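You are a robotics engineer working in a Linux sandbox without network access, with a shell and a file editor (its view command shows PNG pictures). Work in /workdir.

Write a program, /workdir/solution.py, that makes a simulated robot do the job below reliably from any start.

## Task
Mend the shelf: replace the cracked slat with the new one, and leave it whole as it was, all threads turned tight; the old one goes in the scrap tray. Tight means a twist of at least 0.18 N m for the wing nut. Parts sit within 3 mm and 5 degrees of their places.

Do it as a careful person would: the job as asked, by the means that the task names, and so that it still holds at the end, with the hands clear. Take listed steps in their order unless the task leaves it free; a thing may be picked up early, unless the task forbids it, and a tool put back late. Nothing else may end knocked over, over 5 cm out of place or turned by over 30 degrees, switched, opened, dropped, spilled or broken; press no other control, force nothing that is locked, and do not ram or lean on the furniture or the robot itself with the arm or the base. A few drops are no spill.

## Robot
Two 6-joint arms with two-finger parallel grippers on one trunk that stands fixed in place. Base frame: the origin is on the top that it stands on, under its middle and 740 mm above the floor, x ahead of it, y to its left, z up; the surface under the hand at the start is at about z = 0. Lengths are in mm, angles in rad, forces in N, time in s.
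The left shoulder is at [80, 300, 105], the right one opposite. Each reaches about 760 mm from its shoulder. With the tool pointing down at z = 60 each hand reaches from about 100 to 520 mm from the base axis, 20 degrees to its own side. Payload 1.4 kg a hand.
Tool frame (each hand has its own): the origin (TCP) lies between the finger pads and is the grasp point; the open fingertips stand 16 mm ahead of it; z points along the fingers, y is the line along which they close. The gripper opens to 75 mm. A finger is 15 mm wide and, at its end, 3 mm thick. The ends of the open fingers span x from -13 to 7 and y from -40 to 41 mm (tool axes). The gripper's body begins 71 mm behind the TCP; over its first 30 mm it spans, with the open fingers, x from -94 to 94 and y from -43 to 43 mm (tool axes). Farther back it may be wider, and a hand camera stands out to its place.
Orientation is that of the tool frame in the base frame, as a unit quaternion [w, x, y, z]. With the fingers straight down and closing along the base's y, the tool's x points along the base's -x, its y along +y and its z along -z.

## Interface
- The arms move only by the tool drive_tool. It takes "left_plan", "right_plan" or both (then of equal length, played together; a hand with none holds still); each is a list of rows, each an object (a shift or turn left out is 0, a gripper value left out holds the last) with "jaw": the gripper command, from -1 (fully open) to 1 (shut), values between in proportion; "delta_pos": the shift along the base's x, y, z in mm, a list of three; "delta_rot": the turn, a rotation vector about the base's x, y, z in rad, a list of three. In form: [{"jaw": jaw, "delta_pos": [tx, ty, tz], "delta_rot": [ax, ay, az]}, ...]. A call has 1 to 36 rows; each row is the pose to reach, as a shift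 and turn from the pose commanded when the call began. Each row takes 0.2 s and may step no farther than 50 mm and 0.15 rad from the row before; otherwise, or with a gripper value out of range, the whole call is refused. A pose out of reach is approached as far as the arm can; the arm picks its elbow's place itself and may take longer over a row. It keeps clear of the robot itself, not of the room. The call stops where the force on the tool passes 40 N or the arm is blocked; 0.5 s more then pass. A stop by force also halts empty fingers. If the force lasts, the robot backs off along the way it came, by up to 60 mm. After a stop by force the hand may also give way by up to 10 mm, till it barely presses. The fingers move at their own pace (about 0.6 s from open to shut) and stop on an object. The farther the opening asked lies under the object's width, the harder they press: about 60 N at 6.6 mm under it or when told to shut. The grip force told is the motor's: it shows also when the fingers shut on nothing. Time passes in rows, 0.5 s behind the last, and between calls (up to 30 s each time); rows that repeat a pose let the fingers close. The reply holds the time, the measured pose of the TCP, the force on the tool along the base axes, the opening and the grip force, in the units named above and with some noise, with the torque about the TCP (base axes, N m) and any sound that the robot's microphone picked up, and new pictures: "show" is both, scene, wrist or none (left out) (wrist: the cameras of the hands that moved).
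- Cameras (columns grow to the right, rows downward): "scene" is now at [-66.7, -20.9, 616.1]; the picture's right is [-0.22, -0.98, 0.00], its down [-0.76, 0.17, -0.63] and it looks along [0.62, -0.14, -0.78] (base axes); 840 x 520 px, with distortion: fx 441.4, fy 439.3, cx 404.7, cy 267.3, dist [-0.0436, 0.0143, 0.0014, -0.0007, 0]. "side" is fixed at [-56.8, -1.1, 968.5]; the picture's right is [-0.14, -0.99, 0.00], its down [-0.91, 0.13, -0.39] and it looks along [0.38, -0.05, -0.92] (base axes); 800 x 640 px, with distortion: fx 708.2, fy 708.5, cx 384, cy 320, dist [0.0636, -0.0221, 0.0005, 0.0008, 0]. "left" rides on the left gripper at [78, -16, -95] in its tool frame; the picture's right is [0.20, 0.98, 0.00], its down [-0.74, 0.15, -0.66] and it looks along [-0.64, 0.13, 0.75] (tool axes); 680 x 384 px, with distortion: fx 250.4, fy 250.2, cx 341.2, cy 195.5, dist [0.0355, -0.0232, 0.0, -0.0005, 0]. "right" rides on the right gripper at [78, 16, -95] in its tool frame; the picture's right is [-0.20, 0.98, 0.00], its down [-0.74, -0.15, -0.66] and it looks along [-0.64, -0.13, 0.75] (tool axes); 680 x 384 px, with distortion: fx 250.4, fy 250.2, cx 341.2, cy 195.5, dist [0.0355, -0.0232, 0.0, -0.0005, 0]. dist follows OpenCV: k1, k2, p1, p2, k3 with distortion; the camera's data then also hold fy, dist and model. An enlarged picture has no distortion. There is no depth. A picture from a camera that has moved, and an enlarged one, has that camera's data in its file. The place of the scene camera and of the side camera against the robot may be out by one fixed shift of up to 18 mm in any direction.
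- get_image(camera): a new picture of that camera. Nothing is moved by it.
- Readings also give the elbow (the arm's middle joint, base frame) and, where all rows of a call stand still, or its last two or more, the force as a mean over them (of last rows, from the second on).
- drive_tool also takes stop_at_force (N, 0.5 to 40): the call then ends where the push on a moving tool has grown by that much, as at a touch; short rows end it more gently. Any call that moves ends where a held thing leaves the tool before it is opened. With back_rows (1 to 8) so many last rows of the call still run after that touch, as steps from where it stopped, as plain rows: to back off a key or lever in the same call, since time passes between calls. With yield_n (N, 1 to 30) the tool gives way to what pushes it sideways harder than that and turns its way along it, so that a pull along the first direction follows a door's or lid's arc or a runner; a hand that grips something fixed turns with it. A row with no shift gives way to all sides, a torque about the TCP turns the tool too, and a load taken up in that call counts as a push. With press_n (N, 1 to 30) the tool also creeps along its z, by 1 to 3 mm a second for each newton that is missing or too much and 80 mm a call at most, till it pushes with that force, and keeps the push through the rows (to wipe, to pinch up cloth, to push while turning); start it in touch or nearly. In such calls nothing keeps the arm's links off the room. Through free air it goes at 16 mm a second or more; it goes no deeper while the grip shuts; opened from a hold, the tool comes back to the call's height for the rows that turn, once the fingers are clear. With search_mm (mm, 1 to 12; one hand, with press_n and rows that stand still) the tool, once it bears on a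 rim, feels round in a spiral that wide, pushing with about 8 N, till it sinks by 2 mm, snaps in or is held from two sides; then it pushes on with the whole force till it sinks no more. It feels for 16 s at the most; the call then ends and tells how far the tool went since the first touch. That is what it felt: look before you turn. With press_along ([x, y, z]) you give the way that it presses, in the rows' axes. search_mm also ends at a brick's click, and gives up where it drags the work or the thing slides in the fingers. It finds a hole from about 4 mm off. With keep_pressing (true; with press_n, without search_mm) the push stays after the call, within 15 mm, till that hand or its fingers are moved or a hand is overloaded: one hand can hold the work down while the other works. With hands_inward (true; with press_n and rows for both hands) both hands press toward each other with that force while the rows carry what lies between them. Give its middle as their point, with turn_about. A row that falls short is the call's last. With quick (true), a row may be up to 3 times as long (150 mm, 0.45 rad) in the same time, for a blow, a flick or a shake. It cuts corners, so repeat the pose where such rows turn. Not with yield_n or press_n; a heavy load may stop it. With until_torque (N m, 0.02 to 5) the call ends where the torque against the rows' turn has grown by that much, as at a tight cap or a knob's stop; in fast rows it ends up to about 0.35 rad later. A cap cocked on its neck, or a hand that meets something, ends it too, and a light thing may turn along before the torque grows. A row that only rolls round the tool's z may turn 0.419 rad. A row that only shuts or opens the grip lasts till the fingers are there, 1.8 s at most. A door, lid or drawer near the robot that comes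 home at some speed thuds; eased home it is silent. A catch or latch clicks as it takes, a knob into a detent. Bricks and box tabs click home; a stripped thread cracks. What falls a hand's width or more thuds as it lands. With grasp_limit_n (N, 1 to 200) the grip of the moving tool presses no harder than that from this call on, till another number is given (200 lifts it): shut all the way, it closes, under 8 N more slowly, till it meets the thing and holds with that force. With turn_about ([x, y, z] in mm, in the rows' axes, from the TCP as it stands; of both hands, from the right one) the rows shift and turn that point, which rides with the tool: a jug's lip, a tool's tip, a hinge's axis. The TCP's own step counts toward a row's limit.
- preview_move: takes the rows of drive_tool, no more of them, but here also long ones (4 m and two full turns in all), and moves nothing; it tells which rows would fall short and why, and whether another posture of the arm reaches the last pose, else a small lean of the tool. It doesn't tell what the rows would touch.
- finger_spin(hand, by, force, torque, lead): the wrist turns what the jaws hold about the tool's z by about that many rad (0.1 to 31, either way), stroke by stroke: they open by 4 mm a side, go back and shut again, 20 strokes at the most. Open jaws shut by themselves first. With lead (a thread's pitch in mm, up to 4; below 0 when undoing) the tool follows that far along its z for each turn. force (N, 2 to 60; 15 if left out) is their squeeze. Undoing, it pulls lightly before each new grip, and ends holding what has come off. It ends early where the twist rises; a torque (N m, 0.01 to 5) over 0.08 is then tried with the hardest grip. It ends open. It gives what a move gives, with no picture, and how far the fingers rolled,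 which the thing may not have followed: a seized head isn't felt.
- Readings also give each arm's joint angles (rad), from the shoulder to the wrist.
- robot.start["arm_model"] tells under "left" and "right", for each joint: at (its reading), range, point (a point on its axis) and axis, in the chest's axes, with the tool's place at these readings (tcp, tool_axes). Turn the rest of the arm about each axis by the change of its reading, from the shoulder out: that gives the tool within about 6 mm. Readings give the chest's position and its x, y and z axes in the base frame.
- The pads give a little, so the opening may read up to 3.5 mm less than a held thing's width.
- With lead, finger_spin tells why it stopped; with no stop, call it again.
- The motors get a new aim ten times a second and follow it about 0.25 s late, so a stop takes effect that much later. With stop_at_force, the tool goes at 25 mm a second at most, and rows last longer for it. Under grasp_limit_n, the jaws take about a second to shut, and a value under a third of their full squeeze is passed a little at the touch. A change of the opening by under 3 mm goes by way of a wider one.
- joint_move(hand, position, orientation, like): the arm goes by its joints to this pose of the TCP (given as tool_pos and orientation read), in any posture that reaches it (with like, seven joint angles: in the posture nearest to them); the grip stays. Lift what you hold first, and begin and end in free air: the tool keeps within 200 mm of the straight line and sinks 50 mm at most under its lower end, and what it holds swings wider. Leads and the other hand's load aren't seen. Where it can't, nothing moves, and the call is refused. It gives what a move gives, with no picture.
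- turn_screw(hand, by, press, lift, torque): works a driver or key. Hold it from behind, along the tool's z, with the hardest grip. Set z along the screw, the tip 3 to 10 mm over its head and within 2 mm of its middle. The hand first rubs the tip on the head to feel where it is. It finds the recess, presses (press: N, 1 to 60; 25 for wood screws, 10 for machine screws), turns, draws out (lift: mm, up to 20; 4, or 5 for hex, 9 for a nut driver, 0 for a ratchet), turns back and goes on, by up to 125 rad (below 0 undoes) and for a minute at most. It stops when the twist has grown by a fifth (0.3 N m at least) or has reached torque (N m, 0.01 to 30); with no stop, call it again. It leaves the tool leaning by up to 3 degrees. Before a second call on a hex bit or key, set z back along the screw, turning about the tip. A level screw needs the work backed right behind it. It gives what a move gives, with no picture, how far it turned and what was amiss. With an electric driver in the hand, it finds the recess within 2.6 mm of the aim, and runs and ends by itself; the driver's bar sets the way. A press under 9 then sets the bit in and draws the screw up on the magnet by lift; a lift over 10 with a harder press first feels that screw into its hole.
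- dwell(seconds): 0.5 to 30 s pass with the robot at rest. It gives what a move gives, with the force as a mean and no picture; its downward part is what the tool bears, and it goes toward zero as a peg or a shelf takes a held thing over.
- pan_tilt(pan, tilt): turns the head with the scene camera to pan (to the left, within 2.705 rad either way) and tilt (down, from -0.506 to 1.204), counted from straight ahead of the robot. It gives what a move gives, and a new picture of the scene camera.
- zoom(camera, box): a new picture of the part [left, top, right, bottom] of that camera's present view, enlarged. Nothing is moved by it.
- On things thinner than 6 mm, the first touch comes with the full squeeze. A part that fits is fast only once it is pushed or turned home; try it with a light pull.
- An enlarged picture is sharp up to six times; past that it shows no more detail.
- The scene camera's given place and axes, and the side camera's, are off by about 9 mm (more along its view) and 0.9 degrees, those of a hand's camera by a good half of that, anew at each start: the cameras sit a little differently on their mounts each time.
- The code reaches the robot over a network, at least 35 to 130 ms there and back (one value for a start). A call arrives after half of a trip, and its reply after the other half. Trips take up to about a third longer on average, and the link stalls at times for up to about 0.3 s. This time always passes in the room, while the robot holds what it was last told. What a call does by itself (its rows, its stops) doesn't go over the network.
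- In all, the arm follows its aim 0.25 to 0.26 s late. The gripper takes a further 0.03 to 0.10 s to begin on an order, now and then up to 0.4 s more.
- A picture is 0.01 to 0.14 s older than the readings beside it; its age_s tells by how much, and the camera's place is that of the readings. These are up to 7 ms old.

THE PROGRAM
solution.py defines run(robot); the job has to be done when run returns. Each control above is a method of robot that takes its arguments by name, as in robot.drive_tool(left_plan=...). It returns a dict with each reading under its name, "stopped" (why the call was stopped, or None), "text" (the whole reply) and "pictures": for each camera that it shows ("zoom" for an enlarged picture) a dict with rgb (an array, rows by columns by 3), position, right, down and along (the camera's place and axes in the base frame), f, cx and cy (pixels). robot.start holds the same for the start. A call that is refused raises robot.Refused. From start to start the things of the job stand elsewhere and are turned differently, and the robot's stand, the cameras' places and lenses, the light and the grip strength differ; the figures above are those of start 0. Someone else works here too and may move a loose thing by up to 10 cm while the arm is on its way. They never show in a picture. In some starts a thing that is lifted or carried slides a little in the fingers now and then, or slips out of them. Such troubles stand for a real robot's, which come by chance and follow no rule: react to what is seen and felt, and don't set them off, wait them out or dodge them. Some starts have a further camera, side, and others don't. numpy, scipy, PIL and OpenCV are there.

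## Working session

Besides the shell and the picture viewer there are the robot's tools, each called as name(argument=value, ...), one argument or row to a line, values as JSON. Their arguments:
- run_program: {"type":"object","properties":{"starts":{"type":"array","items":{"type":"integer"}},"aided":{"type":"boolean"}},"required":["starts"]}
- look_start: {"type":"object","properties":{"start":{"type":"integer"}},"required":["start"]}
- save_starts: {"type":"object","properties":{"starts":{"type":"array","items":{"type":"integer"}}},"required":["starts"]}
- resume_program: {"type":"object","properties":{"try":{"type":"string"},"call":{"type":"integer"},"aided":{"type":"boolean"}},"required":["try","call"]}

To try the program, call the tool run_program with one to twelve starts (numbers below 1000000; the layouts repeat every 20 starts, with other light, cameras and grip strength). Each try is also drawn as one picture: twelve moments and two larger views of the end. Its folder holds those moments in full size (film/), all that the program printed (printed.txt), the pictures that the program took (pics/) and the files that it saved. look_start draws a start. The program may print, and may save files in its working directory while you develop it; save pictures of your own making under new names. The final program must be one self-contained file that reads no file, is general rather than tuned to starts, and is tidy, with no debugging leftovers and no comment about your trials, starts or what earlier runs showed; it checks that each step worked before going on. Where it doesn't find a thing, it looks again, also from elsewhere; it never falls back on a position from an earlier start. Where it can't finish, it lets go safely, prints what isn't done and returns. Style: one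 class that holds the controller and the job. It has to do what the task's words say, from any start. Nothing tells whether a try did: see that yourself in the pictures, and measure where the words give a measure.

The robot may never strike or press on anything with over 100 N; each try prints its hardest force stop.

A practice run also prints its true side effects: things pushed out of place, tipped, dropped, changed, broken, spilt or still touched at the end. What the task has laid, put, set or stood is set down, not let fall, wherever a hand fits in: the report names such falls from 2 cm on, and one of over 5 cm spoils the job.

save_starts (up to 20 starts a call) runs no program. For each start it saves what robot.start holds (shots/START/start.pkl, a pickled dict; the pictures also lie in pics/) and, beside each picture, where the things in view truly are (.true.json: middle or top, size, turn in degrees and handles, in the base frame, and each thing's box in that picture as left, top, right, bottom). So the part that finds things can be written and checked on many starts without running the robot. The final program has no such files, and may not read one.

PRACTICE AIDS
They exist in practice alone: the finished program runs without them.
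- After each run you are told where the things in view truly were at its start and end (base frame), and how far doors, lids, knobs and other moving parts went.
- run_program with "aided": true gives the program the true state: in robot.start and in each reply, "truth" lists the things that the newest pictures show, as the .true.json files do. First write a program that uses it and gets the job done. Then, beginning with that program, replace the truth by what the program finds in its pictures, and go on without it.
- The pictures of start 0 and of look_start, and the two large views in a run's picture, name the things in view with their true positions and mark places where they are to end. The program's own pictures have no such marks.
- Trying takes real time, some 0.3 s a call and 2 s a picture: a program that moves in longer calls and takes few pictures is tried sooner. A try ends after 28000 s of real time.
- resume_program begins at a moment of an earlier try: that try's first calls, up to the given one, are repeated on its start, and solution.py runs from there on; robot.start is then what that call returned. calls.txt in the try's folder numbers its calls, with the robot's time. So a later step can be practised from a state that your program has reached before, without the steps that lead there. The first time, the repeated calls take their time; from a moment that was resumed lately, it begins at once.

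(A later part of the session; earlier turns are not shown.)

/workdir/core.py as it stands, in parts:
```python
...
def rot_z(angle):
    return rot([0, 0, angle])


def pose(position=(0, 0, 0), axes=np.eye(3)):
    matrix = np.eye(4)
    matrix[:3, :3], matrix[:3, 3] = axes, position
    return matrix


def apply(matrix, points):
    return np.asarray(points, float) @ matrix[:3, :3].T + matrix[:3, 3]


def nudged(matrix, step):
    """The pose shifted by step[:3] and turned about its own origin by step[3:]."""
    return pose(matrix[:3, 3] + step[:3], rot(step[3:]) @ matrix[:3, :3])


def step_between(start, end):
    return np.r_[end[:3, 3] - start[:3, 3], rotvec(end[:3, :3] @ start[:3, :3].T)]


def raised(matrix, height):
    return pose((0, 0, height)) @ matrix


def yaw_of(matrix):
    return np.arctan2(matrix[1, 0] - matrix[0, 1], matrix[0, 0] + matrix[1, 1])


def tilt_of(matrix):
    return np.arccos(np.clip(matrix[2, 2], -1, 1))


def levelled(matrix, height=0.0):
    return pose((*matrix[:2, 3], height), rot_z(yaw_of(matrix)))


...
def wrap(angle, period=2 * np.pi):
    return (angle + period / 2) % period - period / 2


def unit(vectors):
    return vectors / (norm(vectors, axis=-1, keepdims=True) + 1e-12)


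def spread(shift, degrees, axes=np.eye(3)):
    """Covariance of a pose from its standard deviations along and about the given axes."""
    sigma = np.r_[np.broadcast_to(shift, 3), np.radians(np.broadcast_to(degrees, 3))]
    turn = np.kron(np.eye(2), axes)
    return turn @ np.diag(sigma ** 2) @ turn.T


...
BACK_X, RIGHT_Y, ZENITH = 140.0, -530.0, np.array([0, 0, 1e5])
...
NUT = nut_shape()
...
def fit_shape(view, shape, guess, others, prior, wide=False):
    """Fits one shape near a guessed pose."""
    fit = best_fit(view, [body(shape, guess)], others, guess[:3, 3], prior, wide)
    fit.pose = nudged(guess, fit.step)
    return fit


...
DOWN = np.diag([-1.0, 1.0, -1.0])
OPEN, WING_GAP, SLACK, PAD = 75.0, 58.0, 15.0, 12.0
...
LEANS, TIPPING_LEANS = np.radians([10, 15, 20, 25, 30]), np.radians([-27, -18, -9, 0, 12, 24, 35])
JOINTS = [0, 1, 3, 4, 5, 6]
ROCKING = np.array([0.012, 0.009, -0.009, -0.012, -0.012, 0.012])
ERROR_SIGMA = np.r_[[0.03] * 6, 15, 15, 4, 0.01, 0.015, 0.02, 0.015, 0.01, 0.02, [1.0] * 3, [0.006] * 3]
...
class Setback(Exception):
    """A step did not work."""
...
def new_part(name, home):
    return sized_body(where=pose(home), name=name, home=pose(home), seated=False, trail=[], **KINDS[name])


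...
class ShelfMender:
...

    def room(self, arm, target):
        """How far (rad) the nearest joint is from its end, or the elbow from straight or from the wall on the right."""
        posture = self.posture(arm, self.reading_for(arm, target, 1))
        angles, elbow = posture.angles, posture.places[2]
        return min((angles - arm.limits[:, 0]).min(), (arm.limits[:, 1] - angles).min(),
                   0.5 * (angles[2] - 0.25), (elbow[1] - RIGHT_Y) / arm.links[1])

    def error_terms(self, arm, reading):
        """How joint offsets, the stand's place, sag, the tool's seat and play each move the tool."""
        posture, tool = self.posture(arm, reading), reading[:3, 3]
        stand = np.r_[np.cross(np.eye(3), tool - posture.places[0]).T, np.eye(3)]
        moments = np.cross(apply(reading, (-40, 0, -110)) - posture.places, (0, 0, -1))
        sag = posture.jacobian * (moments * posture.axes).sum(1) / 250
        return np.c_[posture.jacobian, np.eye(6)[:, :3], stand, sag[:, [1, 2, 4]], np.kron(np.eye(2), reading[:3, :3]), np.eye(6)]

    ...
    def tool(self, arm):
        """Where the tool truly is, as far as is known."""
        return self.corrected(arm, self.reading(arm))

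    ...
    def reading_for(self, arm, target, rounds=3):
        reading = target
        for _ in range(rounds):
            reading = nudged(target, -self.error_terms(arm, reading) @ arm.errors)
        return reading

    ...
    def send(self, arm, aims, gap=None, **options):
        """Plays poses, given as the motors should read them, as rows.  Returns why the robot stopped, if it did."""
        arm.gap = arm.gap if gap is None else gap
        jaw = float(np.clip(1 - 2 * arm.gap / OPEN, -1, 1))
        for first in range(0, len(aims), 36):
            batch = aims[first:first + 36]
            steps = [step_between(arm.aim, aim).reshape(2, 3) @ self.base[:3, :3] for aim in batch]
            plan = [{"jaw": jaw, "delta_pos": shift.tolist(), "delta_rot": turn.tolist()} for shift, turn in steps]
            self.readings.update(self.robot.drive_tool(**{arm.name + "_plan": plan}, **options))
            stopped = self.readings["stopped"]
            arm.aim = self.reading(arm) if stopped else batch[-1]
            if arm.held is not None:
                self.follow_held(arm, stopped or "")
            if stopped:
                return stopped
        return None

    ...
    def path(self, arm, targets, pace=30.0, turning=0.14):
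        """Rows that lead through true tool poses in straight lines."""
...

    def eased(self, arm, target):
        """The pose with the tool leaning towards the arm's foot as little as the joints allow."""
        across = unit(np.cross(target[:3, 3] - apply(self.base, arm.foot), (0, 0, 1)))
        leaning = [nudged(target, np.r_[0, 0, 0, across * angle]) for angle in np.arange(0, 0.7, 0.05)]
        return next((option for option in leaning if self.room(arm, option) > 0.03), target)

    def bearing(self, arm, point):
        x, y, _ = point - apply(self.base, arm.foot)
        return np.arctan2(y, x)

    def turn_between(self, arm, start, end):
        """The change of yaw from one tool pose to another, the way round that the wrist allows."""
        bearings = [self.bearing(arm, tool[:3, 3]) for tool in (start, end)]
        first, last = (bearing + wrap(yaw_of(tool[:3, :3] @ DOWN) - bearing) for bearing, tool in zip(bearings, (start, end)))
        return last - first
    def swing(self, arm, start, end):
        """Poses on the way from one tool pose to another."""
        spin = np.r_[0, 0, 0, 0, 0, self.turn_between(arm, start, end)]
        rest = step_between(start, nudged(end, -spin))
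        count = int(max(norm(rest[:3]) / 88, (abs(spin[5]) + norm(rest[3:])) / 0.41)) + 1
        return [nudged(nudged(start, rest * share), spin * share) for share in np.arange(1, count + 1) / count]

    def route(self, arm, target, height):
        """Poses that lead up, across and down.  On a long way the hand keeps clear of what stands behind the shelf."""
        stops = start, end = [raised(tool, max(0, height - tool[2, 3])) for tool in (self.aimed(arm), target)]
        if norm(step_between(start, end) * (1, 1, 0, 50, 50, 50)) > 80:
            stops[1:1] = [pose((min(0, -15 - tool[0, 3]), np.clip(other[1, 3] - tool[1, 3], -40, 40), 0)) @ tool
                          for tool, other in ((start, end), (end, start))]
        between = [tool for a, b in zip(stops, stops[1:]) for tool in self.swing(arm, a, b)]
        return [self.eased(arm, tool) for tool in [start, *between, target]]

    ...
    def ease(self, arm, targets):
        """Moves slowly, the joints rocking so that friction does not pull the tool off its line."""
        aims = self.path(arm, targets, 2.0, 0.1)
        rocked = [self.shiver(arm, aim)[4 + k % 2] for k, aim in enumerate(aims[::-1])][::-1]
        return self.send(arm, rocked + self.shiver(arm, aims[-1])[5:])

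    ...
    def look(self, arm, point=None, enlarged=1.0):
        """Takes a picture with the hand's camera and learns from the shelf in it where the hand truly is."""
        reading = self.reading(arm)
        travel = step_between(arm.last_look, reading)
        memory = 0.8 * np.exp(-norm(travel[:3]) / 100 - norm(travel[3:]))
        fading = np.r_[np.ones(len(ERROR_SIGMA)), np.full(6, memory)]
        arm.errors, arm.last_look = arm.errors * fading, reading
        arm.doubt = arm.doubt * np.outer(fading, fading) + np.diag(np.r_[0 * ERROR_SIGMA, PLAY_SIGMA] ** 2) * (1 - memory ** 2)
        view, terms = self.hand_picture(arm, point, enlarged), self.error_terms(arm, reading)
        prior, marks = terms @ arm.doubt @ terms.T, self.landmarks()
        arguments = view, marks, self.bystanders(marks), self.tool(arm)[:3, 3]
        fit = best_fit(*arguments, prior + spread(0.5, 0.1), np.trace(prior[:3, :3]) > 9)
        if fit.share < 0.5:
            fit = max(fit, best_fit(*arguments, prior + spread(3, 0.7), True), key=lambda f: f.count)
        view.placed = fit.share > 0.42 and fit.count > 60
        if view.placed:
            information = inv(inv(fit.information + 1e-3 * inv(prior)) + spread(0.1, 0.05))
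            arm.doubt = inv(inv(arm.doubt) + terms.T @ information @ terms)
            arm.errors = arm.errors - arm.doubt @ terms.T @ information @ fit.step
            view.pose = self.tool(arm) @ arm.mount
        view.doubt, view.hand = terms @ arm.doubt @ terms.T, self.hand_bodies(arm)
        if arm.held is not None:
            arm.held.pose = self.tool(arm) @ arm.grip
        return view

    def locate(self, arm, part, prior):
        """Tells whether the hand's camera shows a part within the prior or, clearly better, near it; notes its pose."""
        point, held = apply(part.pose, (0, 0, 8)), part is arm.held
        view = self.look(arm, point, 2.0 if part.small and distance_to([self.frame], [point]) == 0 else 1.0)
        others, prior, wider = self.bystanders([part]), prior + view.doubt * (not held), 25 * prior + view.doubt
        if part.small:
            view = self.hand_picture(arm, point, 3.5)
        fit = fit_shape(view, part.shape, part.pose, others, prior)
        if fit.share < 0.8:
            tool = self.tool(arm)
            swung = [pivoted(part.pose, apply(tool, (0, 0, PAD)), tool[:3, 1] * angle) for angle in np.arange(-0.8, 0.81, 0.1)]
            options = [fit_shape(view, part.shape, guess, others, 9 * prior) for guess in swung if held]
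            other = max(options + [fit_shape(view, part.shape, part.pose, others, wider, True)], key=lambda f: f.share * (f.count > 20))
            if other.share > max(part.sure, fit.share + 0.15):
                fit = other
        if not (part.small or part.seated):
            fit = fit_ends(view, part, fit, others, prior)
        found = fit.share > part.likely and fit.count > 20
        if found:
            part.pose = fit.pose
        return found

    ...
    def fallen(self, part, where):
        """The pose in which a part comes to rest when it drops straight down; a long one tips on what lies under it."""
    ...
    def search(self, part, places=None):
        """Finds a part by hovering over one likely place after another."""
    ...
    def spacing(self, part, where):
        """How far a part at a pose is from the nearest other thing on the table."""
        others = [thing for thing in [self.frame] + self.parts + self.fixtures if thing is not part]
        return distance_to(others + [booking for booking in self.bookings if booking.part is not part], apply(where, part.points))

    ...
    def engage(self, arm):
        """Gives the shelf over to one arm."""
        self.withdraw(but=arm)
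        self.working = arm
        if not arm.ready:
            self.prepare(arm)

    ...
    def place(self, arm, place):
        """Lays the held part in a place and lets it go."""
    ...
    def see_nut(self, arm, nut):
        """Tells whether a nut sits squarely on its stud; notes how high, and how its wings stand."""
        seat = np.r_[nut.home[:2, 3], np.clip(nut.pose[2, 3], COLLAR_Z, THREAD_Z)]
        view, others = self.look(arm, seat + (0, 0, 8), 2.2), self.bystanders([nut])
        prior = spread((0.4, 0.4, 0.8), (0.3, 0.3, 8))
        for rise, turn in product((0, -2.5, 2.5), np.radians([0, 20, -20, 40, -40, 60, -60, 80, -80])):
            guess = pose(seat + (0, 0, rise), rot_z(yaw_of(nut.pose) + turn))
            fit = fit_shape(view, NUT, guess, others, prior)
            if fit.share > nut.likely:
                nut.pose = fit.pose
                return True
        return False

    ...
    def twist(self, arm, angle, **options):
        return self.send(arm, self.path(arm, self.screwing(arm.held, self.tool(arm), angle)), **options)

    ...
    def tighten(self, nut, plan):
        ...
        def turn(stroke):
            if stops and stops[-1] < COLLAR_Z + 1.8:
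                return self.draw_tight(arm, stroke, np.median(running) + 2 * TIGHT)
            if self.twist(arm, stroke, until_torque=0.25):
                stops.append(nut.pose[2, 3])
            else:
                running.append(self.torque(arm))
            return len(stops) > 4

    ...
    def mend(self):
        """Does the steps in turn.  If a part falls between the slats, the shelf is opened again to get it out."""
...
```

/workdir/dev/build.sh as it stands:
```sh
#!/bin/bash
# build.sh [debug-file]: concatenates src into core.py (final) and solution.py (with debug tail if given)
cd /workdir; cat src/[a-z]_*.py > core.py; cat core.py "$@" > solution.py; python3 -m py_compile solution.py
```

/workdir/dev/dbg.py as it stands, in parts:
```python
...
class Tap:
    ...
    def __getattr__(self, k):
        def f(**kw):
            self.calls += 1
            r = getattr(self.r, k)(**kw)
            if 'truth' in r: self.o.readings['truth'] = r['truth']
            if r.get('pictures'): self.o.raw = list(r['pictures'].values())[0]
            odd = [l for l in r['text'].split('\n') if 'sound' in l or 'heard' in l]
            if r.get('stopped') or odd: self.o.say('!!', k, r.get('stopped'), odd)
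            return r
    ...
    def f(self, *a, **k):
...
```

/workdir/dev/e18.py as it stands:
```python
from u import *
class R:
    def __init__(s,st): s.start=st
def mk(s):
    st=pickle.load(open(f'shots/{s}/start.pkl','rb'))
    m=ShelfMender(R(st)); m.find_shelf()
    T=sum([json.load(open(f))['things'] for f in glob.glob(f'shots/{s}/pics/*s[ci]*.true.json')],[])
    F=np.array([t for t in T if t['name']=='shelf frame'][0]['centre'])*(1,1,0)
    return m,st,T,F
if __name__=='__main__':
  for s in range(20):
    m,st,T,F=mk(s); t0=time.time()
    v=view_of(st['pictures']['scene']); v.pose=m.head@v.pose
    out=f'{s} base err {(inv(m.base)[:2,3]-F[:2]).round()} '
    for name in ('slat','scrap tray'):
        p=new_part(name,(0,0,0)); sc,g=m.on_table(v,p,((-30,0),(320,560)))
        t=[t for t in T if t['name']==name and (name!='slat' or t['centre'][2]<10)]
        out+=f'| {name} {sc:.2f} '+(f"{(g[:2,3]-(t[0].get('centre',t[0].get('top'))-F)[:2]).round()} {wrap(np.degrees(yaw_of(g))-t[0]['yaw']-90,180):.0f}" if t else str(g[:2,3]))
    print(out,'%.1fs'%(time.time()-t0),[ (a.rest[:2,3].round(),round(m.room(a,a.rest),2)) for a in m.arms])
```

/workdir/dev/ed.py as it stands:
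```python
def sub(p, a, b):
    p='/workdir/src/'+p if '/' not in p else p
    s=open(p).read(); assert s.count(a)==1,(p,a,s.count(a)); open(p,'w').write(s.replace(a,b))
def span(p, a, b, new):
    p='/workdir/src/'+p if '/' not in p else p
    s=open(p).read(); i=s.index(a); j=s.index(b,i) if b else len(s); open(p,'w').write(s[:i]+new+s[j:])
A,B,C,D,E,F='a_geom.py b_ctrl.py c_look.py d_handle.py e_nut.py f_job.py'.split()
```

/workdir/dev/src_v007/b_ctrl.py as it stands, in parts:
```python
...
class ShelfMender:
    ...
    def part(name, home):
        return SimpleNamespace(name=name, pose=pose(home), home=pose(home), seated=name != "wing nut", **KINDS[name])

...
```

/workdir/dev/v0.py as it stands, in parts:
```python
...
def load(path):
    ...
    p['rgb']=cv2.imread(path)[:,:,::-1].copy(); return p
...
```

```bash
cd /workdir && python3 - <<'EOF'
import sys; sys.path.insert(0,'dev')
from ed import *
span(B,"    def room(","    def error_terms(",'''    def room(self, arm, target):
        """The least margin (rad) of the joints to their ends, the elbow to straight or the wall, and the hand to the robot."""
        reading = self.reading_for(arm, target, 1)
        posture, hand = self.posture(arm, reading), apply(inv(self.base) @ reading, [(0, 0, PAD), arm.mount[:3, 3]])
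        to_foot = norm(hand - np.clip(hand, arm.foot * (1, 1, 0), arm.foot), axis=1) - (140, 98)
        to_post = norm(hand[:, :2], axis=1) - (98, 48)
        return min(*(posture.angles - arm.limits[:, 0]), *(arm.limits[:, 1] - posture.angles), 0.5 * (posture.angles[2] - 0.25),
                   (posture.places[2, 1] - RIGHT_Y) / arm.links[1], *to_foot / 100, *to_post / 100)

''')
sub(B,'''            stopped = self.readings["stopped"]
''','''            short = "short" in self.readings["text"] or norm(step_between(batch[-1], self.reading(arm)) * LEVERS) > 35
            stopped = self.readings["stopped"] or ("fell short" if short else None)
''')
sub(B,'''JOINTS = [0, 1, 3, 4, 5, 6]
''','''JOINTS, LEVERS = [0, 1, 3, 4, 5, 6], np.array([1, 1, 1, 100, 100, 100])
''')
span(B,"    def eased(","    def bearing(",'''    def eased(self, arm, target):
        """The pose with the tool leaning and turning towards the arm's foot as little as the joints allow."""
        bearing = self.bearing(arm, target[:3, 3])
        way = np.sign(wrap(bearing - yaw_of(target[:3, :3] @ DOWN)))
        turns = sorted(product([0], np.arange(0, -0.7, -0.05), way * np.arange(0, 0.7, 0.1)), key=norm)
        options = (nudged(target, np.r_[0, 0, 0, rot_z(bearing) @ turn]) for turn in turns)
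        return next((option for option in options if self.room(arm, option) > 0.04), target)

    def outside(self, arm, target):
        """The pose moved out from the arm's foot, if it is too near to pass there."""
        offset = (target[:3, 3] - apply(self.base, arm.foot)) * (1, 1, 0)
        return pose(unit(offset) * max(0, 195 - norm(offset))) @ target

''')
sub(B,"between = [tool for a, b in zip(stops, stops[1:]) for tool in self.swing(arm, a, b)]\n        return [self.eased(arm, tool) for tool in [start, *between, target]]",
      "between = [self.outside(arm, tool) for a, b in zip(stops, stops[1:]) for tool in self.swing(arm, a, b)]\n        return [self.eased(arm, tool) for tool in [start, *between[:-1], end, target]]")
sub(C,"        if not (part.small or part.seated):","        if not (part.small or part.seated or held):")
sub(C,"view.placed = fit.share > 0.42 and fit.count > 60","view.placed = fit.count > 60 and fit.share > (0.42 if fit.count < 250 else 0.3)")
sub(E,'''        prior = spread((0.4, 0.4, 0.8), (0.3, 0.3, 8))
        for rise, turn in product((0, -2.5, 2.5), np.radians([0, 20, -20, 40, -40, 60, -60, 80, -80])):
''','''        for rise, turn, play in product((0, -2.5, 2.5), np.radians([0, 20, -20, 40, -40, 60, -60, 80, -80]), (0.4, 1.2)):
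''')
sub(E,"fit = fit_shape(view, NUT, guess, others, prior)","fit = fit_shape(view, NUT, guess, others, spread((play, play, 0.8), (0.3, 0.3, 8)))")
sub(E,'if self.twist(arm, stroke, until_torque=0.25):','if "torque" in (self.twist(arm, stroke, until_torque=0.25) or ""):')
sub('dev/dbg.py',"if 'sound' in l or 'heard' in l]","if 'sound' in l or 'heard' in l or 'short' in l or (k == 'drive_tool' and not l.startswith(('time', 'left_', 'right_', 'chest', 'head', 'left joints', 'right joints', 'stopped', 'truth')))]")
EOF
cat > dev/dry.py <<'EOF'
"""kinematic stand-in: whole job, no pictures; reports rows with little room. usage: dry.py trouble seed..."""
from e18 import *
import traceback
class Dry(ShelfMender):
    def reading(s,a): return a.now if hasattr(a,'now') else ShelfMender.reading(s,a)
    def opening(s,a): return a.gap or s.w-1
    def send(s,a,aims,gap=None,**o):
        a.gap=a.gap if gap is None else gap
        names=[f.name for f in traceback.extract_stack()[-6:-1]]
        for p,q in zip([a.aim]+aims,aims):
            d=step_between(p,q); assert norm(d[:3])<=50 and norm(d[3:])<=.15,(d,names)
        rs=[s.room(a,t) for t in aims]; k=int(np.argmin(rs))
        if rs[k]<0: s.out.append(f'room {rs[k]:.2f} {a.name} {"/".join(names)} at {aims[k][:3,3].round()} {np.degrees(s.posture(a,aims[k]).angles).round()} row {k}/{len(aims)}')
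        worst=0
        for t in aims[::2]:
            P=np.vstack([apply(t,[(x,y,z) for x in (-94,94) for y in (-45,45) for z in (-71,-110)]+[(0,40,16),(0,-40,16)])]+([apply(t@a.grip,a.held.points[::6])] if a.held else []))
            worst=max(worst,(P[:,0]-146-0.75*P[:,2]).max())
        if worst>0: s.out.append(f'leaflet {worst:.0f} {"/".join(names)}')
        a.now=a.aim=aims[-1]; s.rows+=len(aims)
        if a.held:
            a.held.pose=s.tool(a)@a.grip
            if 'carry' in names and not a.held.small and s.rng.random()<s.trouble/3:
                p=a.held; a.held=None; p.pose=s.fallen(p,aims[s.rng.integers(len(aims))//2]@a.grip); s.out.append(f'  (slip {p.name} {p.pose[:3,3].round()} t{np.degrees(tilt_of(p.pose)):.0f})'); raise Setback('slipped')
        if 'until_torque' in o and s.rng.random()<.3: a.held.pose=levelled(a.held.pose,54); return 'torque'
    def look(s,*a): return SimpleNamespace(placed=True)
    def calibrate_camera(s,a): return True
    def locate(s,a,p,prior):
        if traceback.extract_stack()[-2].name=='pick' and p.pose[2,3]<2 and a.now[2,3]>45 and s.rng.random()<s.trouble:
            for _ in range(30):
                q=pose(rot_z(s.rng.uniform(0,7))@(s.rng.uniform(50,100),0,0))@p.pose@pose(axes=rot_z(s.rng.uniform(-.5,.5)))
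                b,s.bookings=s.bookings,[]; ok=s.spacing(p,q)>3; s.bookings=b
                if ok: p.pose=q; s.out.append(f'  (moved {p.name} {q[:2,3].round()} {np.degrees(yaw_of(q)):.0f})'); return False
        return True
    def spot(s,a,p,place): return norm(p.pose[:2,3]-place[:2,3])<150
    def overviews(s): return []
    def see_nut(s,a,n): return True
    def torque(s,a): return 0
    def draw_tight(s,*a): return True
    def grasp(s,a,p,w): s.w=w; ShelfMender.grasp(s,a,p,w)
    def lifts(s,a,h):
        if traceback.extract_stack()[-2].name=='start_nut': return False
        s.ease(a,[raised(s.tool(a),h)]); return True
    def insert(s,a,g): s.ease(a,[g@inv(a.grip)])
    touch_down=insert
    def find_cracked_slat(s): s.engage(min(s.arms,key=lambda a:norm(apply(s.base,a.foot)))); s.old_slat=s.slats[1]
    def find_loose(s,name,home):
        p=new_part(name,home); t=[t for t in s.T if t['name']=='slat' and t['centre'][2]<10][0]
        p.pose=pose((5,380,0)) if name!='slat' else pose((t['centre']-s.F)*(1,1,0),rot_z(np.radians(t['yaw']+90)))
        s.parts.append(p); s.search(p); return p
import core
for seed in map(int,sys.argv[2:]):
    _,st,T,F=mk(seed%20); r=R(st); r.Refused=type('Refused',(Exception,),{}); m=Dry(r); m.T,m.F,m.out,m.rows,m.rng,m.trouble=T,F,[],0,np.random.default_rng(seed),float(sys.argv[1]); t0=time.time()
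    for n in m.nuts: n.pose=raised(n.pose,5.5)
    if seed>=20:
        for a in m.arms: a.errors[:len(ERROR_SIGMA)]=0.5*ERROR_SIGMA*m.rng.normal(size=len(ERROR_SIGMA))
    core.print=lambda t:m.out.append(t)
    try: m.mend()
    except Exception: m.out.append(traceback.format_exc()[-900:])
    print(f'== {seed} {time.time()-t0:.0f}s',*[o for o in m.out if not o.startswith('Looking again')],sep='\n ' if len(m.out)>1 else ' ',flush=True)
EOF
dev/build.sh dev/dbg.py; (python3 dev/dry.py 0 0 1 2 3 4 5 6 7 8 9 > /tmp/a.txt 2>&1 &  python3 dev/dry.py 0 10 11 12 13 14 15 16 17 18 19 > /tmp/b.txt 2>&1; wait); cat /tmp/a.txt /tmp/b.txt
```

```text
== 0 12s The shelf is mended.
== 1 13s
 room -0.05 right move/place/carry/travel/settle at [-241.  -36.   88.] [  83.   -3.  101. -106.   -6.  -38.] row 13/27
 room -0.05 right move/place/carry/travel/settle at [-241.  -36.   88.] [  83.   -3.  101. -106.   -6.  -38.] row 2/27
 The shelf is mended.
== 2 16s The shelf is mended.
== 3 14s The shelf is mended.
== 4 17s The shelf is mended.
== 5 18s The shelf is mended.
== 6 13s
 leaflet 8 set_aside/move/place/reach/settle
 leaflet 19 set_aside/move/place/insert/ease
 leaflet 18 bring/move/pick/lifts/ease
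 leaflet 1 seat/bring/move/place/hoist
 The shelf is mended.
== 7 14s The shelf is mended.
== 8 13s The shelf is mended.
== 9 13s The shelf is mended.
== 10 13s
 leaflet 8 set_aside/move/place/reach/settle
 leaflet 16 set_aside/move/place/insert/ease
 leaflet 87 bring/move/pick/lifts/ease
 leaflet 77 seat/bring/move/place/hoist
 leaflet 30 move/place/carry/travel/settle
 leaflet 18 bring/move/pick/lifts/ease
 leaflet 1 seat/bring/move/place/hoist
 The shelf is mended.
== 11 12s The shelf is mended.
== 12 12s The shelf is mended.
== 13 17s The shelf is mended.
== 14 12s
 leaflet 33 bring/move/pick/lifts/ease
 leaflet 16 seat/bring/move/place/hoist
 The shelf is mended.
== 15 13s
 leaflet 8 set_aside/move/place/reach/settle
 leaflet 19 set_aside/move/place/insert/ease
 leaflet 12 bring/move/pick/lifts/ease
 leaflet 1 seat/bring/move/place/hoist
 The shelf is mended.
== 16 12s
 leaflet 7 bring/move/pick/lifts/ease
 The shelf is mended.
== 17 14s The shelf is mended.
== 18 12s The shelf is mended.
== 19 17s
 leaflet 47 bring/move/pick/lifts/ease
 leaflet 30 seat/bring/move/place/hoist
 The shelf is mended.
```

```bash
cd /workdir && python3 - <<'EOF'
import sys; sys.path.insert(0,'dev')
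from ed import *
span(B,"    def outside(","    def bearing(",'''    def outside(self, arm, target):
        """The pose moved out from the arm's foot and from the head's post, if it is too near to pass them."""
        for centre, radius in ((arm.foot, 195), ((0, 0, 0), 135)):
            offset = (target[:3, 3] - apply(self.base, centre)) * (1, 1, 0)
            target = pose(unit(offset) * max(0, radius - norm(offset))) @ target
        return target

''')
sub('dev/dry.py',"(P[:,0]-146-0.75*P[:,2]).max()","np.minimum(P[:,0]-146-0.75*P[:,2],s.lw-abs(P[:,1]-s.ly)).max()")
sub('dev/dry.py',"    core.print=","    L=[t for t in T if t['name']=='leaflet'][0]; m.ly,m.lw=L['centre'][1]-F[1],max(L['size'])/2+15\n    core.print=")
EOF
dev/build.sh dev/dbg.py; cd dev; cd ..; python3 - <<'EOF'
import json,glob
for s in range(20):
    T=sum([json.load(open(f))['things'] for f in glob.glob(f'shots/{s}/pics/*s[ci]*.true.json')],[])
    F=[t for t in T if t['name']=='shelf frame'][0]['centre']; L=[t for t in T if t['name']=='leaflet'][0]
    print((round(L['centre'][0]-F[0]),round(L['centre'][1]-F[1]),L['yaw']),end=' ')
print(L)
EOF
(python3 dev/dry.py 0.25 $(seq 20 34) > /tmp/a.txt 2>&1 &  python3 dev/dry.py 0.25 $(seq 35 49) > /tmp/b.txt 2>&1; wait); cat /tmp/a.txt /tmp/b.txt | cut -c1-200
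```

```text
(257, 28, -92.0) (256, -9, -90.0) (251, -9, -95.0) (246, -24, -87.0) (246, 23, -84.0) (250, 57, -86.0) (242, -81, -95.0) (253, 3, -88.0) (257, -103, -88.0) (255, 33, -89.0) (256, 31, -87.0) (250, -33, -85.0) (256, 32, -94.0) (251, -18, -90.0) (244, 29, -92.0) (259, 10, -86.0) (253, 79, -86.0) (258, -33, -94.0) (248, -87, -88.0) (265, 20, -92.0) {'name': 'leaflet', 'centre': [643.0, -77.0, 133.0], 'size': [420.0, 193.0, 265.0], 'yaw': -92.0, 'tilt': 0, 'foot_top_z': [0.0, 265.0], 'box': [152, -15, 509, 231]}
== 20 10s
   (moved collar [-174. -309.] 4)
 Stopped: the collar is out of reach.  Not done: putting back the battens and collars; tightening the wing nuts; taking the hands clear.
== 21 12s
   (slip batten [-155.    4.   -0.] t0)
   (moved batten [  9. 236.] 101)
   (moved collar [-124. -439.] 17)
   (moved wing nut [-144. -233.] -8)
 Starting again: the wing nut is not where it was.
 Stopped: the wing nut is out of reach.  Not done: tightening the wing nuts; taking the hands clear.
== 22 13s
 room -0.03 right set_aside/move/place/reach/settle at [-203.  -23.   26.] [  52.  -17.  127. -116.    5.   39.] row 6/15
 room -0.01 right set_aside/move/place/insert/ease at [-202.  -22.   16.] [  53.  -16.  129. -119.    5.   39.] row 5/10
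 room -0.01 right set_aside/move/place/let_go/settle at [-203.  -23.   40.] [  52.  -18.  124. -112.    5.   39.] row 5/14
   (moved slat [-184. -348.] -180)
 room -0.02 right bring/move/pick/reach/settle at [-203.  -23.   34.] [  52.  -18.  126. -114.    5.   39.] row 2/11
 room -0.01 right seat/bring/move/pick/ease at [-202.  -22.   16.] [  53.  -16.  129. -119.    5.   39.] row 9/14
 room -0.01 right bring/move/pick/lifts/ease at [-202.  -21.   20.] [  53.  -16.  128. -118.    5.   39.] row 1/12
   (moved wing nut [  26. -290.] 15)
 Starting again: the wing nut is not where it was.
   (moved wing nut [-231.  200.] 128)
 Starting again: the wing nut is not where it was.
 The shelf is mended.
== 23 12s
 room -0.02 right move/place/carry/travel/settle at [-158. -235.   88.] [  9. -25. 118. -92.  10.  81.] row 17/26
 room -0.01 right set_aside/move/place/reach/settle at [-157. -235.   27.] [   9.  -22.  130. -107.   10.   81.] row 6/15
 room -0.01 right set_aside/move/place/let_go/settle at [-158. -235.   42.] [   9.  -24.  127. -103.   10.   81.] row 5/14
 room -0.02 right bring/move/pick/travel/settle at [-158. -235.   62.] [  9. -25. 123. -98.  10.  81.] row 15/24
 room -0.01 right bring/move/pick/reach/settle at [-158. -235.   35.] [   9.  -23.  129. -105.   10.   81.] row 2/11
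   (moved wing nut [ -54. -213.] 4)
 Starting again: the wing nut is not where it was.
   (moved wing nut [ -92. -370.] -17)
 Starting again: the wing nut is not where it was.
 The shelf is mended.
== 24 16s
 room -0.01 right search/engage/prepare/travel/settle at [-58.   5. 117.] [ 59.  51.  20. -89.  -9. -68.] row 23/33
 room -0.01 left set_aside/move/pick/travel/settle at [107.  -3. 103.] [-18.  47.  29. -84.   2.  18.] row 20/32
 room -0.01 left set_aside/move/pick/travel/settle at [109.  -0. 103.] [-19.  44.  34. -82. -16. -71.] row 23/35
   (moved batten [-204.  -66.] -12)
 room -0.01 left bring/move/pick/travel/settle at [109.  -0. 103.] [-19.  44.  34. -82. -16. -71.] row 1/35
   (moved collar [-234.  425.] -15)
 room -0.02 left tighten/work_nut/on_stud/travel/settle at [108.  -2. 102.] [-20.  47.  29. -83.  -8. -41.] row 7/25
 room -0.07 left fasten/tighten/on_stud/travel/settle at [108.  -4. 103.] [-18.  47.  29. -81.   6.  52.] row 1/22
   (moved wing nut [-174.  -56.] -3)
 Starting again: the wing nut is not where it was.
   (moved wing nut [-202. -121.] -6)
 Starting again: the wing nut is not where it was.
 The shelf is mended.
== 25 21s
 room -0.03 right move/place/carry/travel/settle at [-165. -218.   82.] [-15. -23. 118. -97.   9.  57.] row 13/22
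 room -0.03 right set_aside/move/place/reach/settle at [-165. -219.   21.] [ -15.  -19.  130. -113.    9.   57.] row 6/15
 room -0.01 right set_aside/move/place/insert/ease at [-163. -220.   17.] [ -15.  -18.  130. -114.    8.   58.] row 1/10
 room -0.03 right set_aside/move/place/let_go/settle at [-165. -219.   36.] [ -15.  -20.  127. -109.    9.   57.] row 5/14
   (moved batten [-203.   91.] 12)
   (moved batten [-223. -330.] -60)
   (moved collar [  46. -260.] -28)
   (moved collar [  69. -331.] -48)
 room -0.03 right bring/move/pick/travel/settle at [-165. -219.   56.] [ -15.  -22.  123. -104.    9.   57.] row 18/27
 room -0.03 right bring/move/pick/reach/settle at [-165. -219.   29.] [ -15.  -20.  128. -111.    9.   57.] row 2/11
 room -0.01 right seat/bring/move/pick/ease at [-163. -220.   17.] [ -15.  -18.  130. -114.    8.   58.] row 5/14
 room -0.01 right bring/move/pick/lifts/ease at [-163. -220.   15.] [ -15.  -18.  131. -115.    8.   58.] row 1/12
   (moved wing nut [-203.   66.] -132)
 Starting again: the wing nut is not where it was.
 The shelf is mended.
== 26 13s
   (slip batten [  0. 199.   6.] t5)
 room -0.15 left bring/move/pick/travel/settle at [ 16. -53. 114.] [-59.  44.  32. -84.  12.  59.] row 17/29
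   (moved slat [ -96. -356.] 42)
   (moved collar [ 126. -415.] 13)
   (moved collar [ -36. -452.] -10)
   (moved wing nut [ -37. -469.] 10)
 Starting again: the wing nut is not where it was.
 The shelf is mended.
== 27 12s
   (moved batten [-201.  -39.] 2)
 The shelf is mended.
== 28 13s
   (moved batten [-180.  -98.] 6)
 The shelf is mended.
== 29 13s
   (moved batten [-175.   50.] 0)
 room -0.01 right bring/move/pick/travel/settle at [-225.   46.  189.] [ 68.   6.  70. -84.   1. -61.] row 1/29
   (moved wing nut [  81. -222.] -12)
 Starting again: the wing nut is not where it was.
 The shelf is mended.
== 30 12s
   (moved wing nut [ -71. -345.] 8)
 Starting again: the wing nut is not where it was.
   (moved wing nut [-148. -348.] -2)
 Starting again: the wing nut is not where it was.
 Stopped: the wing nut is not to be found.  Not done: tightening the wing nuts; taking the hands clear.
== 31 12s
 room -0.04 left set_aside/move/pick/travel/settle at [ 96.   7. 104.] [-30.  53.  19. -87. -24. -54.] row 16/28
   (slip batten [14.  2. 32.] t0)
 room -0.02 left set_aside/move/pick/travel/settle at [ 16.   6. 106.] [-42.  46.  29. -81.  -6. -44.] row 19/31
   (moved slat [  81. -275.] -6)
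 The shelf is mended.
== 32 11s The shelf is mended.
== 33 15s
 room -0.03 left search/engage/prepare/travel/settle at [-63.  24. 144.] [-50.  39.  33. -81.   3.  21.] row 1/23
 room -0.12 left search/engage/prepare/travel/settle at [-24. -11. 123.] [-52.  48.  22. -84.  -3. -28.] row 4/31
 room -0.12 left bring/move/pick/travel/settle at [ -8. -51. 109.] [-56.  51.  22. -90.  24.  53.] row 16/28
 room -0.01 left scrap_old_slat/bring/move/place/hoist at [ -8. -50.  97.] [-56.  49.  28. -95.  24.  53.] row 8/9
 room -0.01 left move/place/carry/travel/settle at [ -8. -50.  97.] [-56.  49.  28. -95.  24.  53.] row 0/28
   (moved batten [-167.  -67.] -6)
   (moved collar [-207.  196.] 9)
   (moved collar [-156.  225.] 4)
 The shelf is mended.
== 34 11s
   (slip slat [  5. 381.   4.] t0)
   (moved batten [-284.   65.] -13)
   (moved batten [-218.  106.] -5)
   (moved batten [-206.  173.] -10)
 The shelf is mended.
== 35 11s
   (moved batten [-209.   63.] 2)
 Stopped: the batten is out of reach.  Not done: putting back the battens and collars; tightening the wing nuts; taking the hands clear.
== 36 12s
   (moved slat [ 137. -278.] 173)
   (moved slat [  85. -307.] 169)
   (moved slat [ 164. -275.] 175)
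 The shelf is mended.
== 37 8s
 room -0.02 right find_cracked_slat/engage/prepare/travel/settle at [ 10.  -2. 119.] [ 38.  38.  40. -83.   7.  54.] row 2/31
 room -0.07 right take_apart/unscrew/work_nut/turn/twist at [118.  -8.  75.] [ 25.  50.  32. -97.  24.  54.] row 11/12
 room -0.07 right mend/take_apart/unscrew/work_nut/release_nut at [118.  -8.  75.] [ 25.  50.  32. -97.  24.  54.] row 0/2
 room -0.12 right take_apart/unscrew/work_nut/grip_on_stud/settle at [113.   2.  76.] [ 34.  51.  30. -95. -26. -58.] row 14/26
 room -0.04 right unscrew/work_nut/grip_on_stud/grasp/grasp at [113.   2.  69.] [ 34.  50.  32. -97. -26. -58.] row 0/2
 room -0.00 right take_apart/unscrew/work_nut/turn/twist at [117.  -8.  68.] [ 25.  49.  34. -99.  24.  54.] row 14/15
 room -0.00 right mend/take_apart/unscrew/work_nut/release_nut at [117.  -8.  68.] [ 25.  49.  34. -99.  24.  54.] row 0/2
 room -0.08 right take_apart/unscrew/work_nut/turn/twist at [118.  -8.  76.] [ 25.  50.  32. -97.  24.  54.] row 9/10
 room -0.08 right mend/take_apart/unscrew/work_nut/release_nut at [118.  -8.  76.] [ 25.  50.  32. -97.  24.  54.] row 0/2
 room -0.12 right take_apart/unscrew/work_nut/grip_on_stud/settle at [113.   2.  77.] [ 34.  51.  30. -95. -26. -58.] row 14/26
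 room -0.04 right unscrew/work_nut/grip_on_stud/grasp/grasp at [113.   2.  70.] [ 34.  50.  32. -97. -26. -58.] row 0/2
 room -0.01 right take_apart/unscrew/work_nut/turn/twist at [117.  -8.  69.] [ 25.  49.  34. -99.  24.  54.] row 14/15
 room -0.01 right mend/take_apart/unscrew/work_nut/release_nut at [117.  -8.  69.] [ 25.  49.  34. -99.  24.  54.] row 0/2
 room -0.09 right take_apart/unscrew/work_nut/turn/twist at [118.  -8.  76.] [ 25.  50.  32. -97.  24.  54.] row 9/10
 room -0.09 right mend/take_apart/unscrew/work_nut/release_nut at [118.  -8.  76.] [ 25.  50.  32. -97.  24.  54.] row 0/2
 room -0.12 right take_apart/unscrew/work_nut/grip_on_stud/settle at [113.   2.  77.] [ 34.  51.  29. -95. -26. -58.] row 14/26
 room -0.05 right unscrew/work_nut/grip_on_stud/grasp/grasp at [113.   2.  70.] [ 34.  50.  32. -97. -26. -58.] row 0/2
 room -0.01 right take_apart/unscrew/work_nut/turn/twist at [117.  -8.  70.] [ 25.  49.  34. -99.  24.  54.] row 14/15
 room -0.12 right unscrew/work_nut/turn/lifts/ease at [119.  -4.  77.] [ 25.  50.  30. -97.  24.  55.] row 4/10
 room -0.12 right take_apart/set_aside/move/place/hoist at [118.  -8.  79.] [ 25.  50.  30. -96.  24.  54.] row 0/1
 room -0.12 right move/place/carry/travel/settle at [118.  -8.  79.] [ 25.  50.  30. -96.  24.  54.] row 0/33
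   (slip batten [-144.    5.   -0.] t0)
 Stopped: the batten is out of reach.  Not done: taking off the wing nuts, collars and battens; laying the cracked slat in the scrap tray; picking up what fell into the frame; putting in the new slat;
== 38 13s
   (slip slat [  1. 379.   4.] t0)
   (moved slat [ -61. -304.] 136)
   (moved slat [-112. -310.] 154)
   (slip batten [-216.   -7.   -0.] t0)
   (moved collar [-87. 281.] -22)
   (moved collar [-51. 194.] -21)
   (moved collar [-30. 258.] -36)
   (moved wing nut [  63. -320.] -11)
 Starting again: the wing nut is not where it was.
 The shelf is mended.
== 39 13s
 room -0.04 right set_aside/move/place/reach/settle at [-249.  -25.   29.] [  67.  -10.  121. -119.    5.   21.] row 6/15
 room -0.02 right set_aside/move/place/insert/ease at [-249.  -23.   19.] [  67.   -9.  123. -122.    5.   21.] row 5/10
 room -0.01 right set_aside/move/place/let_go/settle at [-249.  -25.   44.] [  67.  -11.  119. -115.    5.   21.] row 5/14
   (slip batten [-198.  -17.   -0.] t0)
   (moved slat [ 102. -363.] -167)
   (moved batten [-245.  -68.] 18)
 room -0.12 right bring/move/search/travel/settle at [-249.  -84.  108.] [ 47. -18. 110. -90.   1. -31.] row 19/28
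 Stopped: the batten is out of reach.  Not done: putting back the battens and collars; tightening the wing nuts; taking the hands clear.
 room -0.07 right <module>/mend/stand_down/empty_hand/let_go at [-246.  -81.  108.] [ 48. -18. 110. -91.   1. -30.] row 0/2
 room -0.10 right mend/stand_down/empty_hand/let_go/settle at [-249.  -84.  133.] [ 47. -18. 105. -85.   1. -31.] row 5/14
 room -0.06 right mend/stand_down/withdraw/travel/settle at [-246.  -81.  133.] [ 48. -18. 104. -85.   1. -30.] row 0/28
== 40 10s
   (moved batten [-172.  -88.] -3)
 Stopped: the batten is out of reach.  Not done: putting back the battens and collars; tightening the wing nuts; taking the hands clear.
== 41 12s
   (moved slat [  89. -355.] -113)
   (moved batten [-168.  -61.] -6)
   (moved batten [ 41. 267.] 90)
   (moved collar [-119. -211.] -49)
 The shelf is mended.
== 42 17s
   (moved slat [-184. -356.] -164)
   (slip batten [-186.   36.   -0.] t0)
   (moved batten [-192.  -41.] 17)
   (moved collar [-111. -341.] 13)
   (moved wing nut [ -69. -271.] 11)
 Starting again: the wing nut is not where it was.
   (moved wing nut [-79. 267.] 146)
 Starting again: the wing nut is not where it was.
 The shelf is mended.
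== 43 12s
   (slip batten [-111.   -3.   30.] t34)
   (slip batten [-185.  -27.   -0.] t0)
   (slip slat [ -18. -309.   -0.] t0)
   (moved batten [-185.   31.] -1)
   (slip batten [-165.    0.   -0.] t0)
   (moved batten [-197.  -84.] -20)
   (moved batten [-184. -175.] -12)
 room -0.04 left bring/move/search/travel/settle at [-165.  345.  112.] [ -4. -15. 108. -89.   0.   3.] row 15/24
 room -0.04 left bring/move/search/travel/settle at [-167.  341.  111.] [-18. -19. 110. -88.   0. -43.] row 12/21
 Stopped: the batten is not to be found.  Not done: putting back the battens and collars; tightening the wing nuts; taking the hands clear.
== 44 15s
 room -0.01 right search/engage/prepare/travel/settle at [-45. -51. 146.] [ 55.  45.  23. -87.  -6. -25.] row 18/28
 room -0.03 right search/engage/prepare/travel/settle at [-45. -37. 148.] [ 56.  46.  21. -89.  -6. -27.] row 1/26
 room -0.04 right search/engage/prepare/travel/settle at [ -6.  -5. 126.] [  58.   50.   21. -101.   -3.   20.] row 5/34
 room -0.01 left tighten/work_nut/on_stud/travel/settle at [ 94.  -4. 109.] [-22.  43.  33. -81.  -9. -57.] row 4/25
 room -0.00 left fasten/tighten/work_nut/grip_on_stud/settle at [ 94.  -7. 103.] [-19.  43.  35. -82.   8.  56.] row 7/20
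   (moved wing nut [-309.    6.] 13)
 Starting again: the wing nut is not where it was.
 Stopped: the wing nut is out of reach.  Not done: tightening the wing nuts; taking the hands clear.
== 45 20s
   (slip batten [-19.  -0.  32.] t0)
   (moved collar [-225. -183.] -23)
 Stopped: the collar is out of reach.  Not done: putting back the battens and collars; tightening the wing nuts; taking the hands clear.
== 46 12s
   (moved collar [ 146. -390.] -24)
   (moved wing nut [ -18. -465.] 17)
 Starting again: the wing nut is not where it was.
   (moved wing nut [ -62. -500.] 0)
 Starting again: the wing nut is not where it was.
   (moved wing nut [  91. -399.] -22)
 Starting again: the wing nut is not where it was.
 The shelf is mended.
== 47 8s
   (slip batten [-84.  11.  55.] t35)
 Stopped: the batten is out of reach.  Not done: taking off the wing nuts, collars and battens; laying the cracked slat in the scrap tray; picking up what fell into the frame; putting in the new slat;
== 48 13s
   (slip slat [-14. 318.  33.] t34)
   (slip slat [  3. 386.   4.] t0)
   (moved batten [-191.   77.] 8)
   (moved batten [-174.   21.] 1)
   (moved batten [-195.  -53.] 4)
   (moved wing nut [-43. 279.] 28)
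 Starting again: the wing nut is not where it was.
   (moved wing nut [-116.  263.] 7)
 Starting again: the wing nut is not where it was.
   (moved wing nut [-196.  275.] -3)
 Starting again: the wing nut is not where it was.
 Stopped: the wing nut is out of reach.  Not done: tightening the wing nuts; taking the hands clear.
== 49 12s
 room -0.00 right take_apart/unscrew/work_nut/grip_on_stud/settle at [ 93.   6. 134.] [ 33.  44.  27. -86.  -8. -33.] row 4/16
   (moved batten [-158.  -48.] 1)
   (moved batten [-189.   -7.] 14)
   (moved batten [-226.  -69.] 14)
 room -0.09 right tighten/work_nut/on_stud/travel/settle at [ 93.   5. 140.] [ 33.  45.  23. -83.  -8. -34.] row 4/22
 room -0.05 right fasten/tighten/on_stud/travel/settle at [ 95.   3. 140.] [ 33.  45.  23. -83.  10.  38.] row 4/22
   (moved wing nut [  99. -324.] -20)
 Starting again: the wing nut is not where it was.
 The shelf is mended.
```

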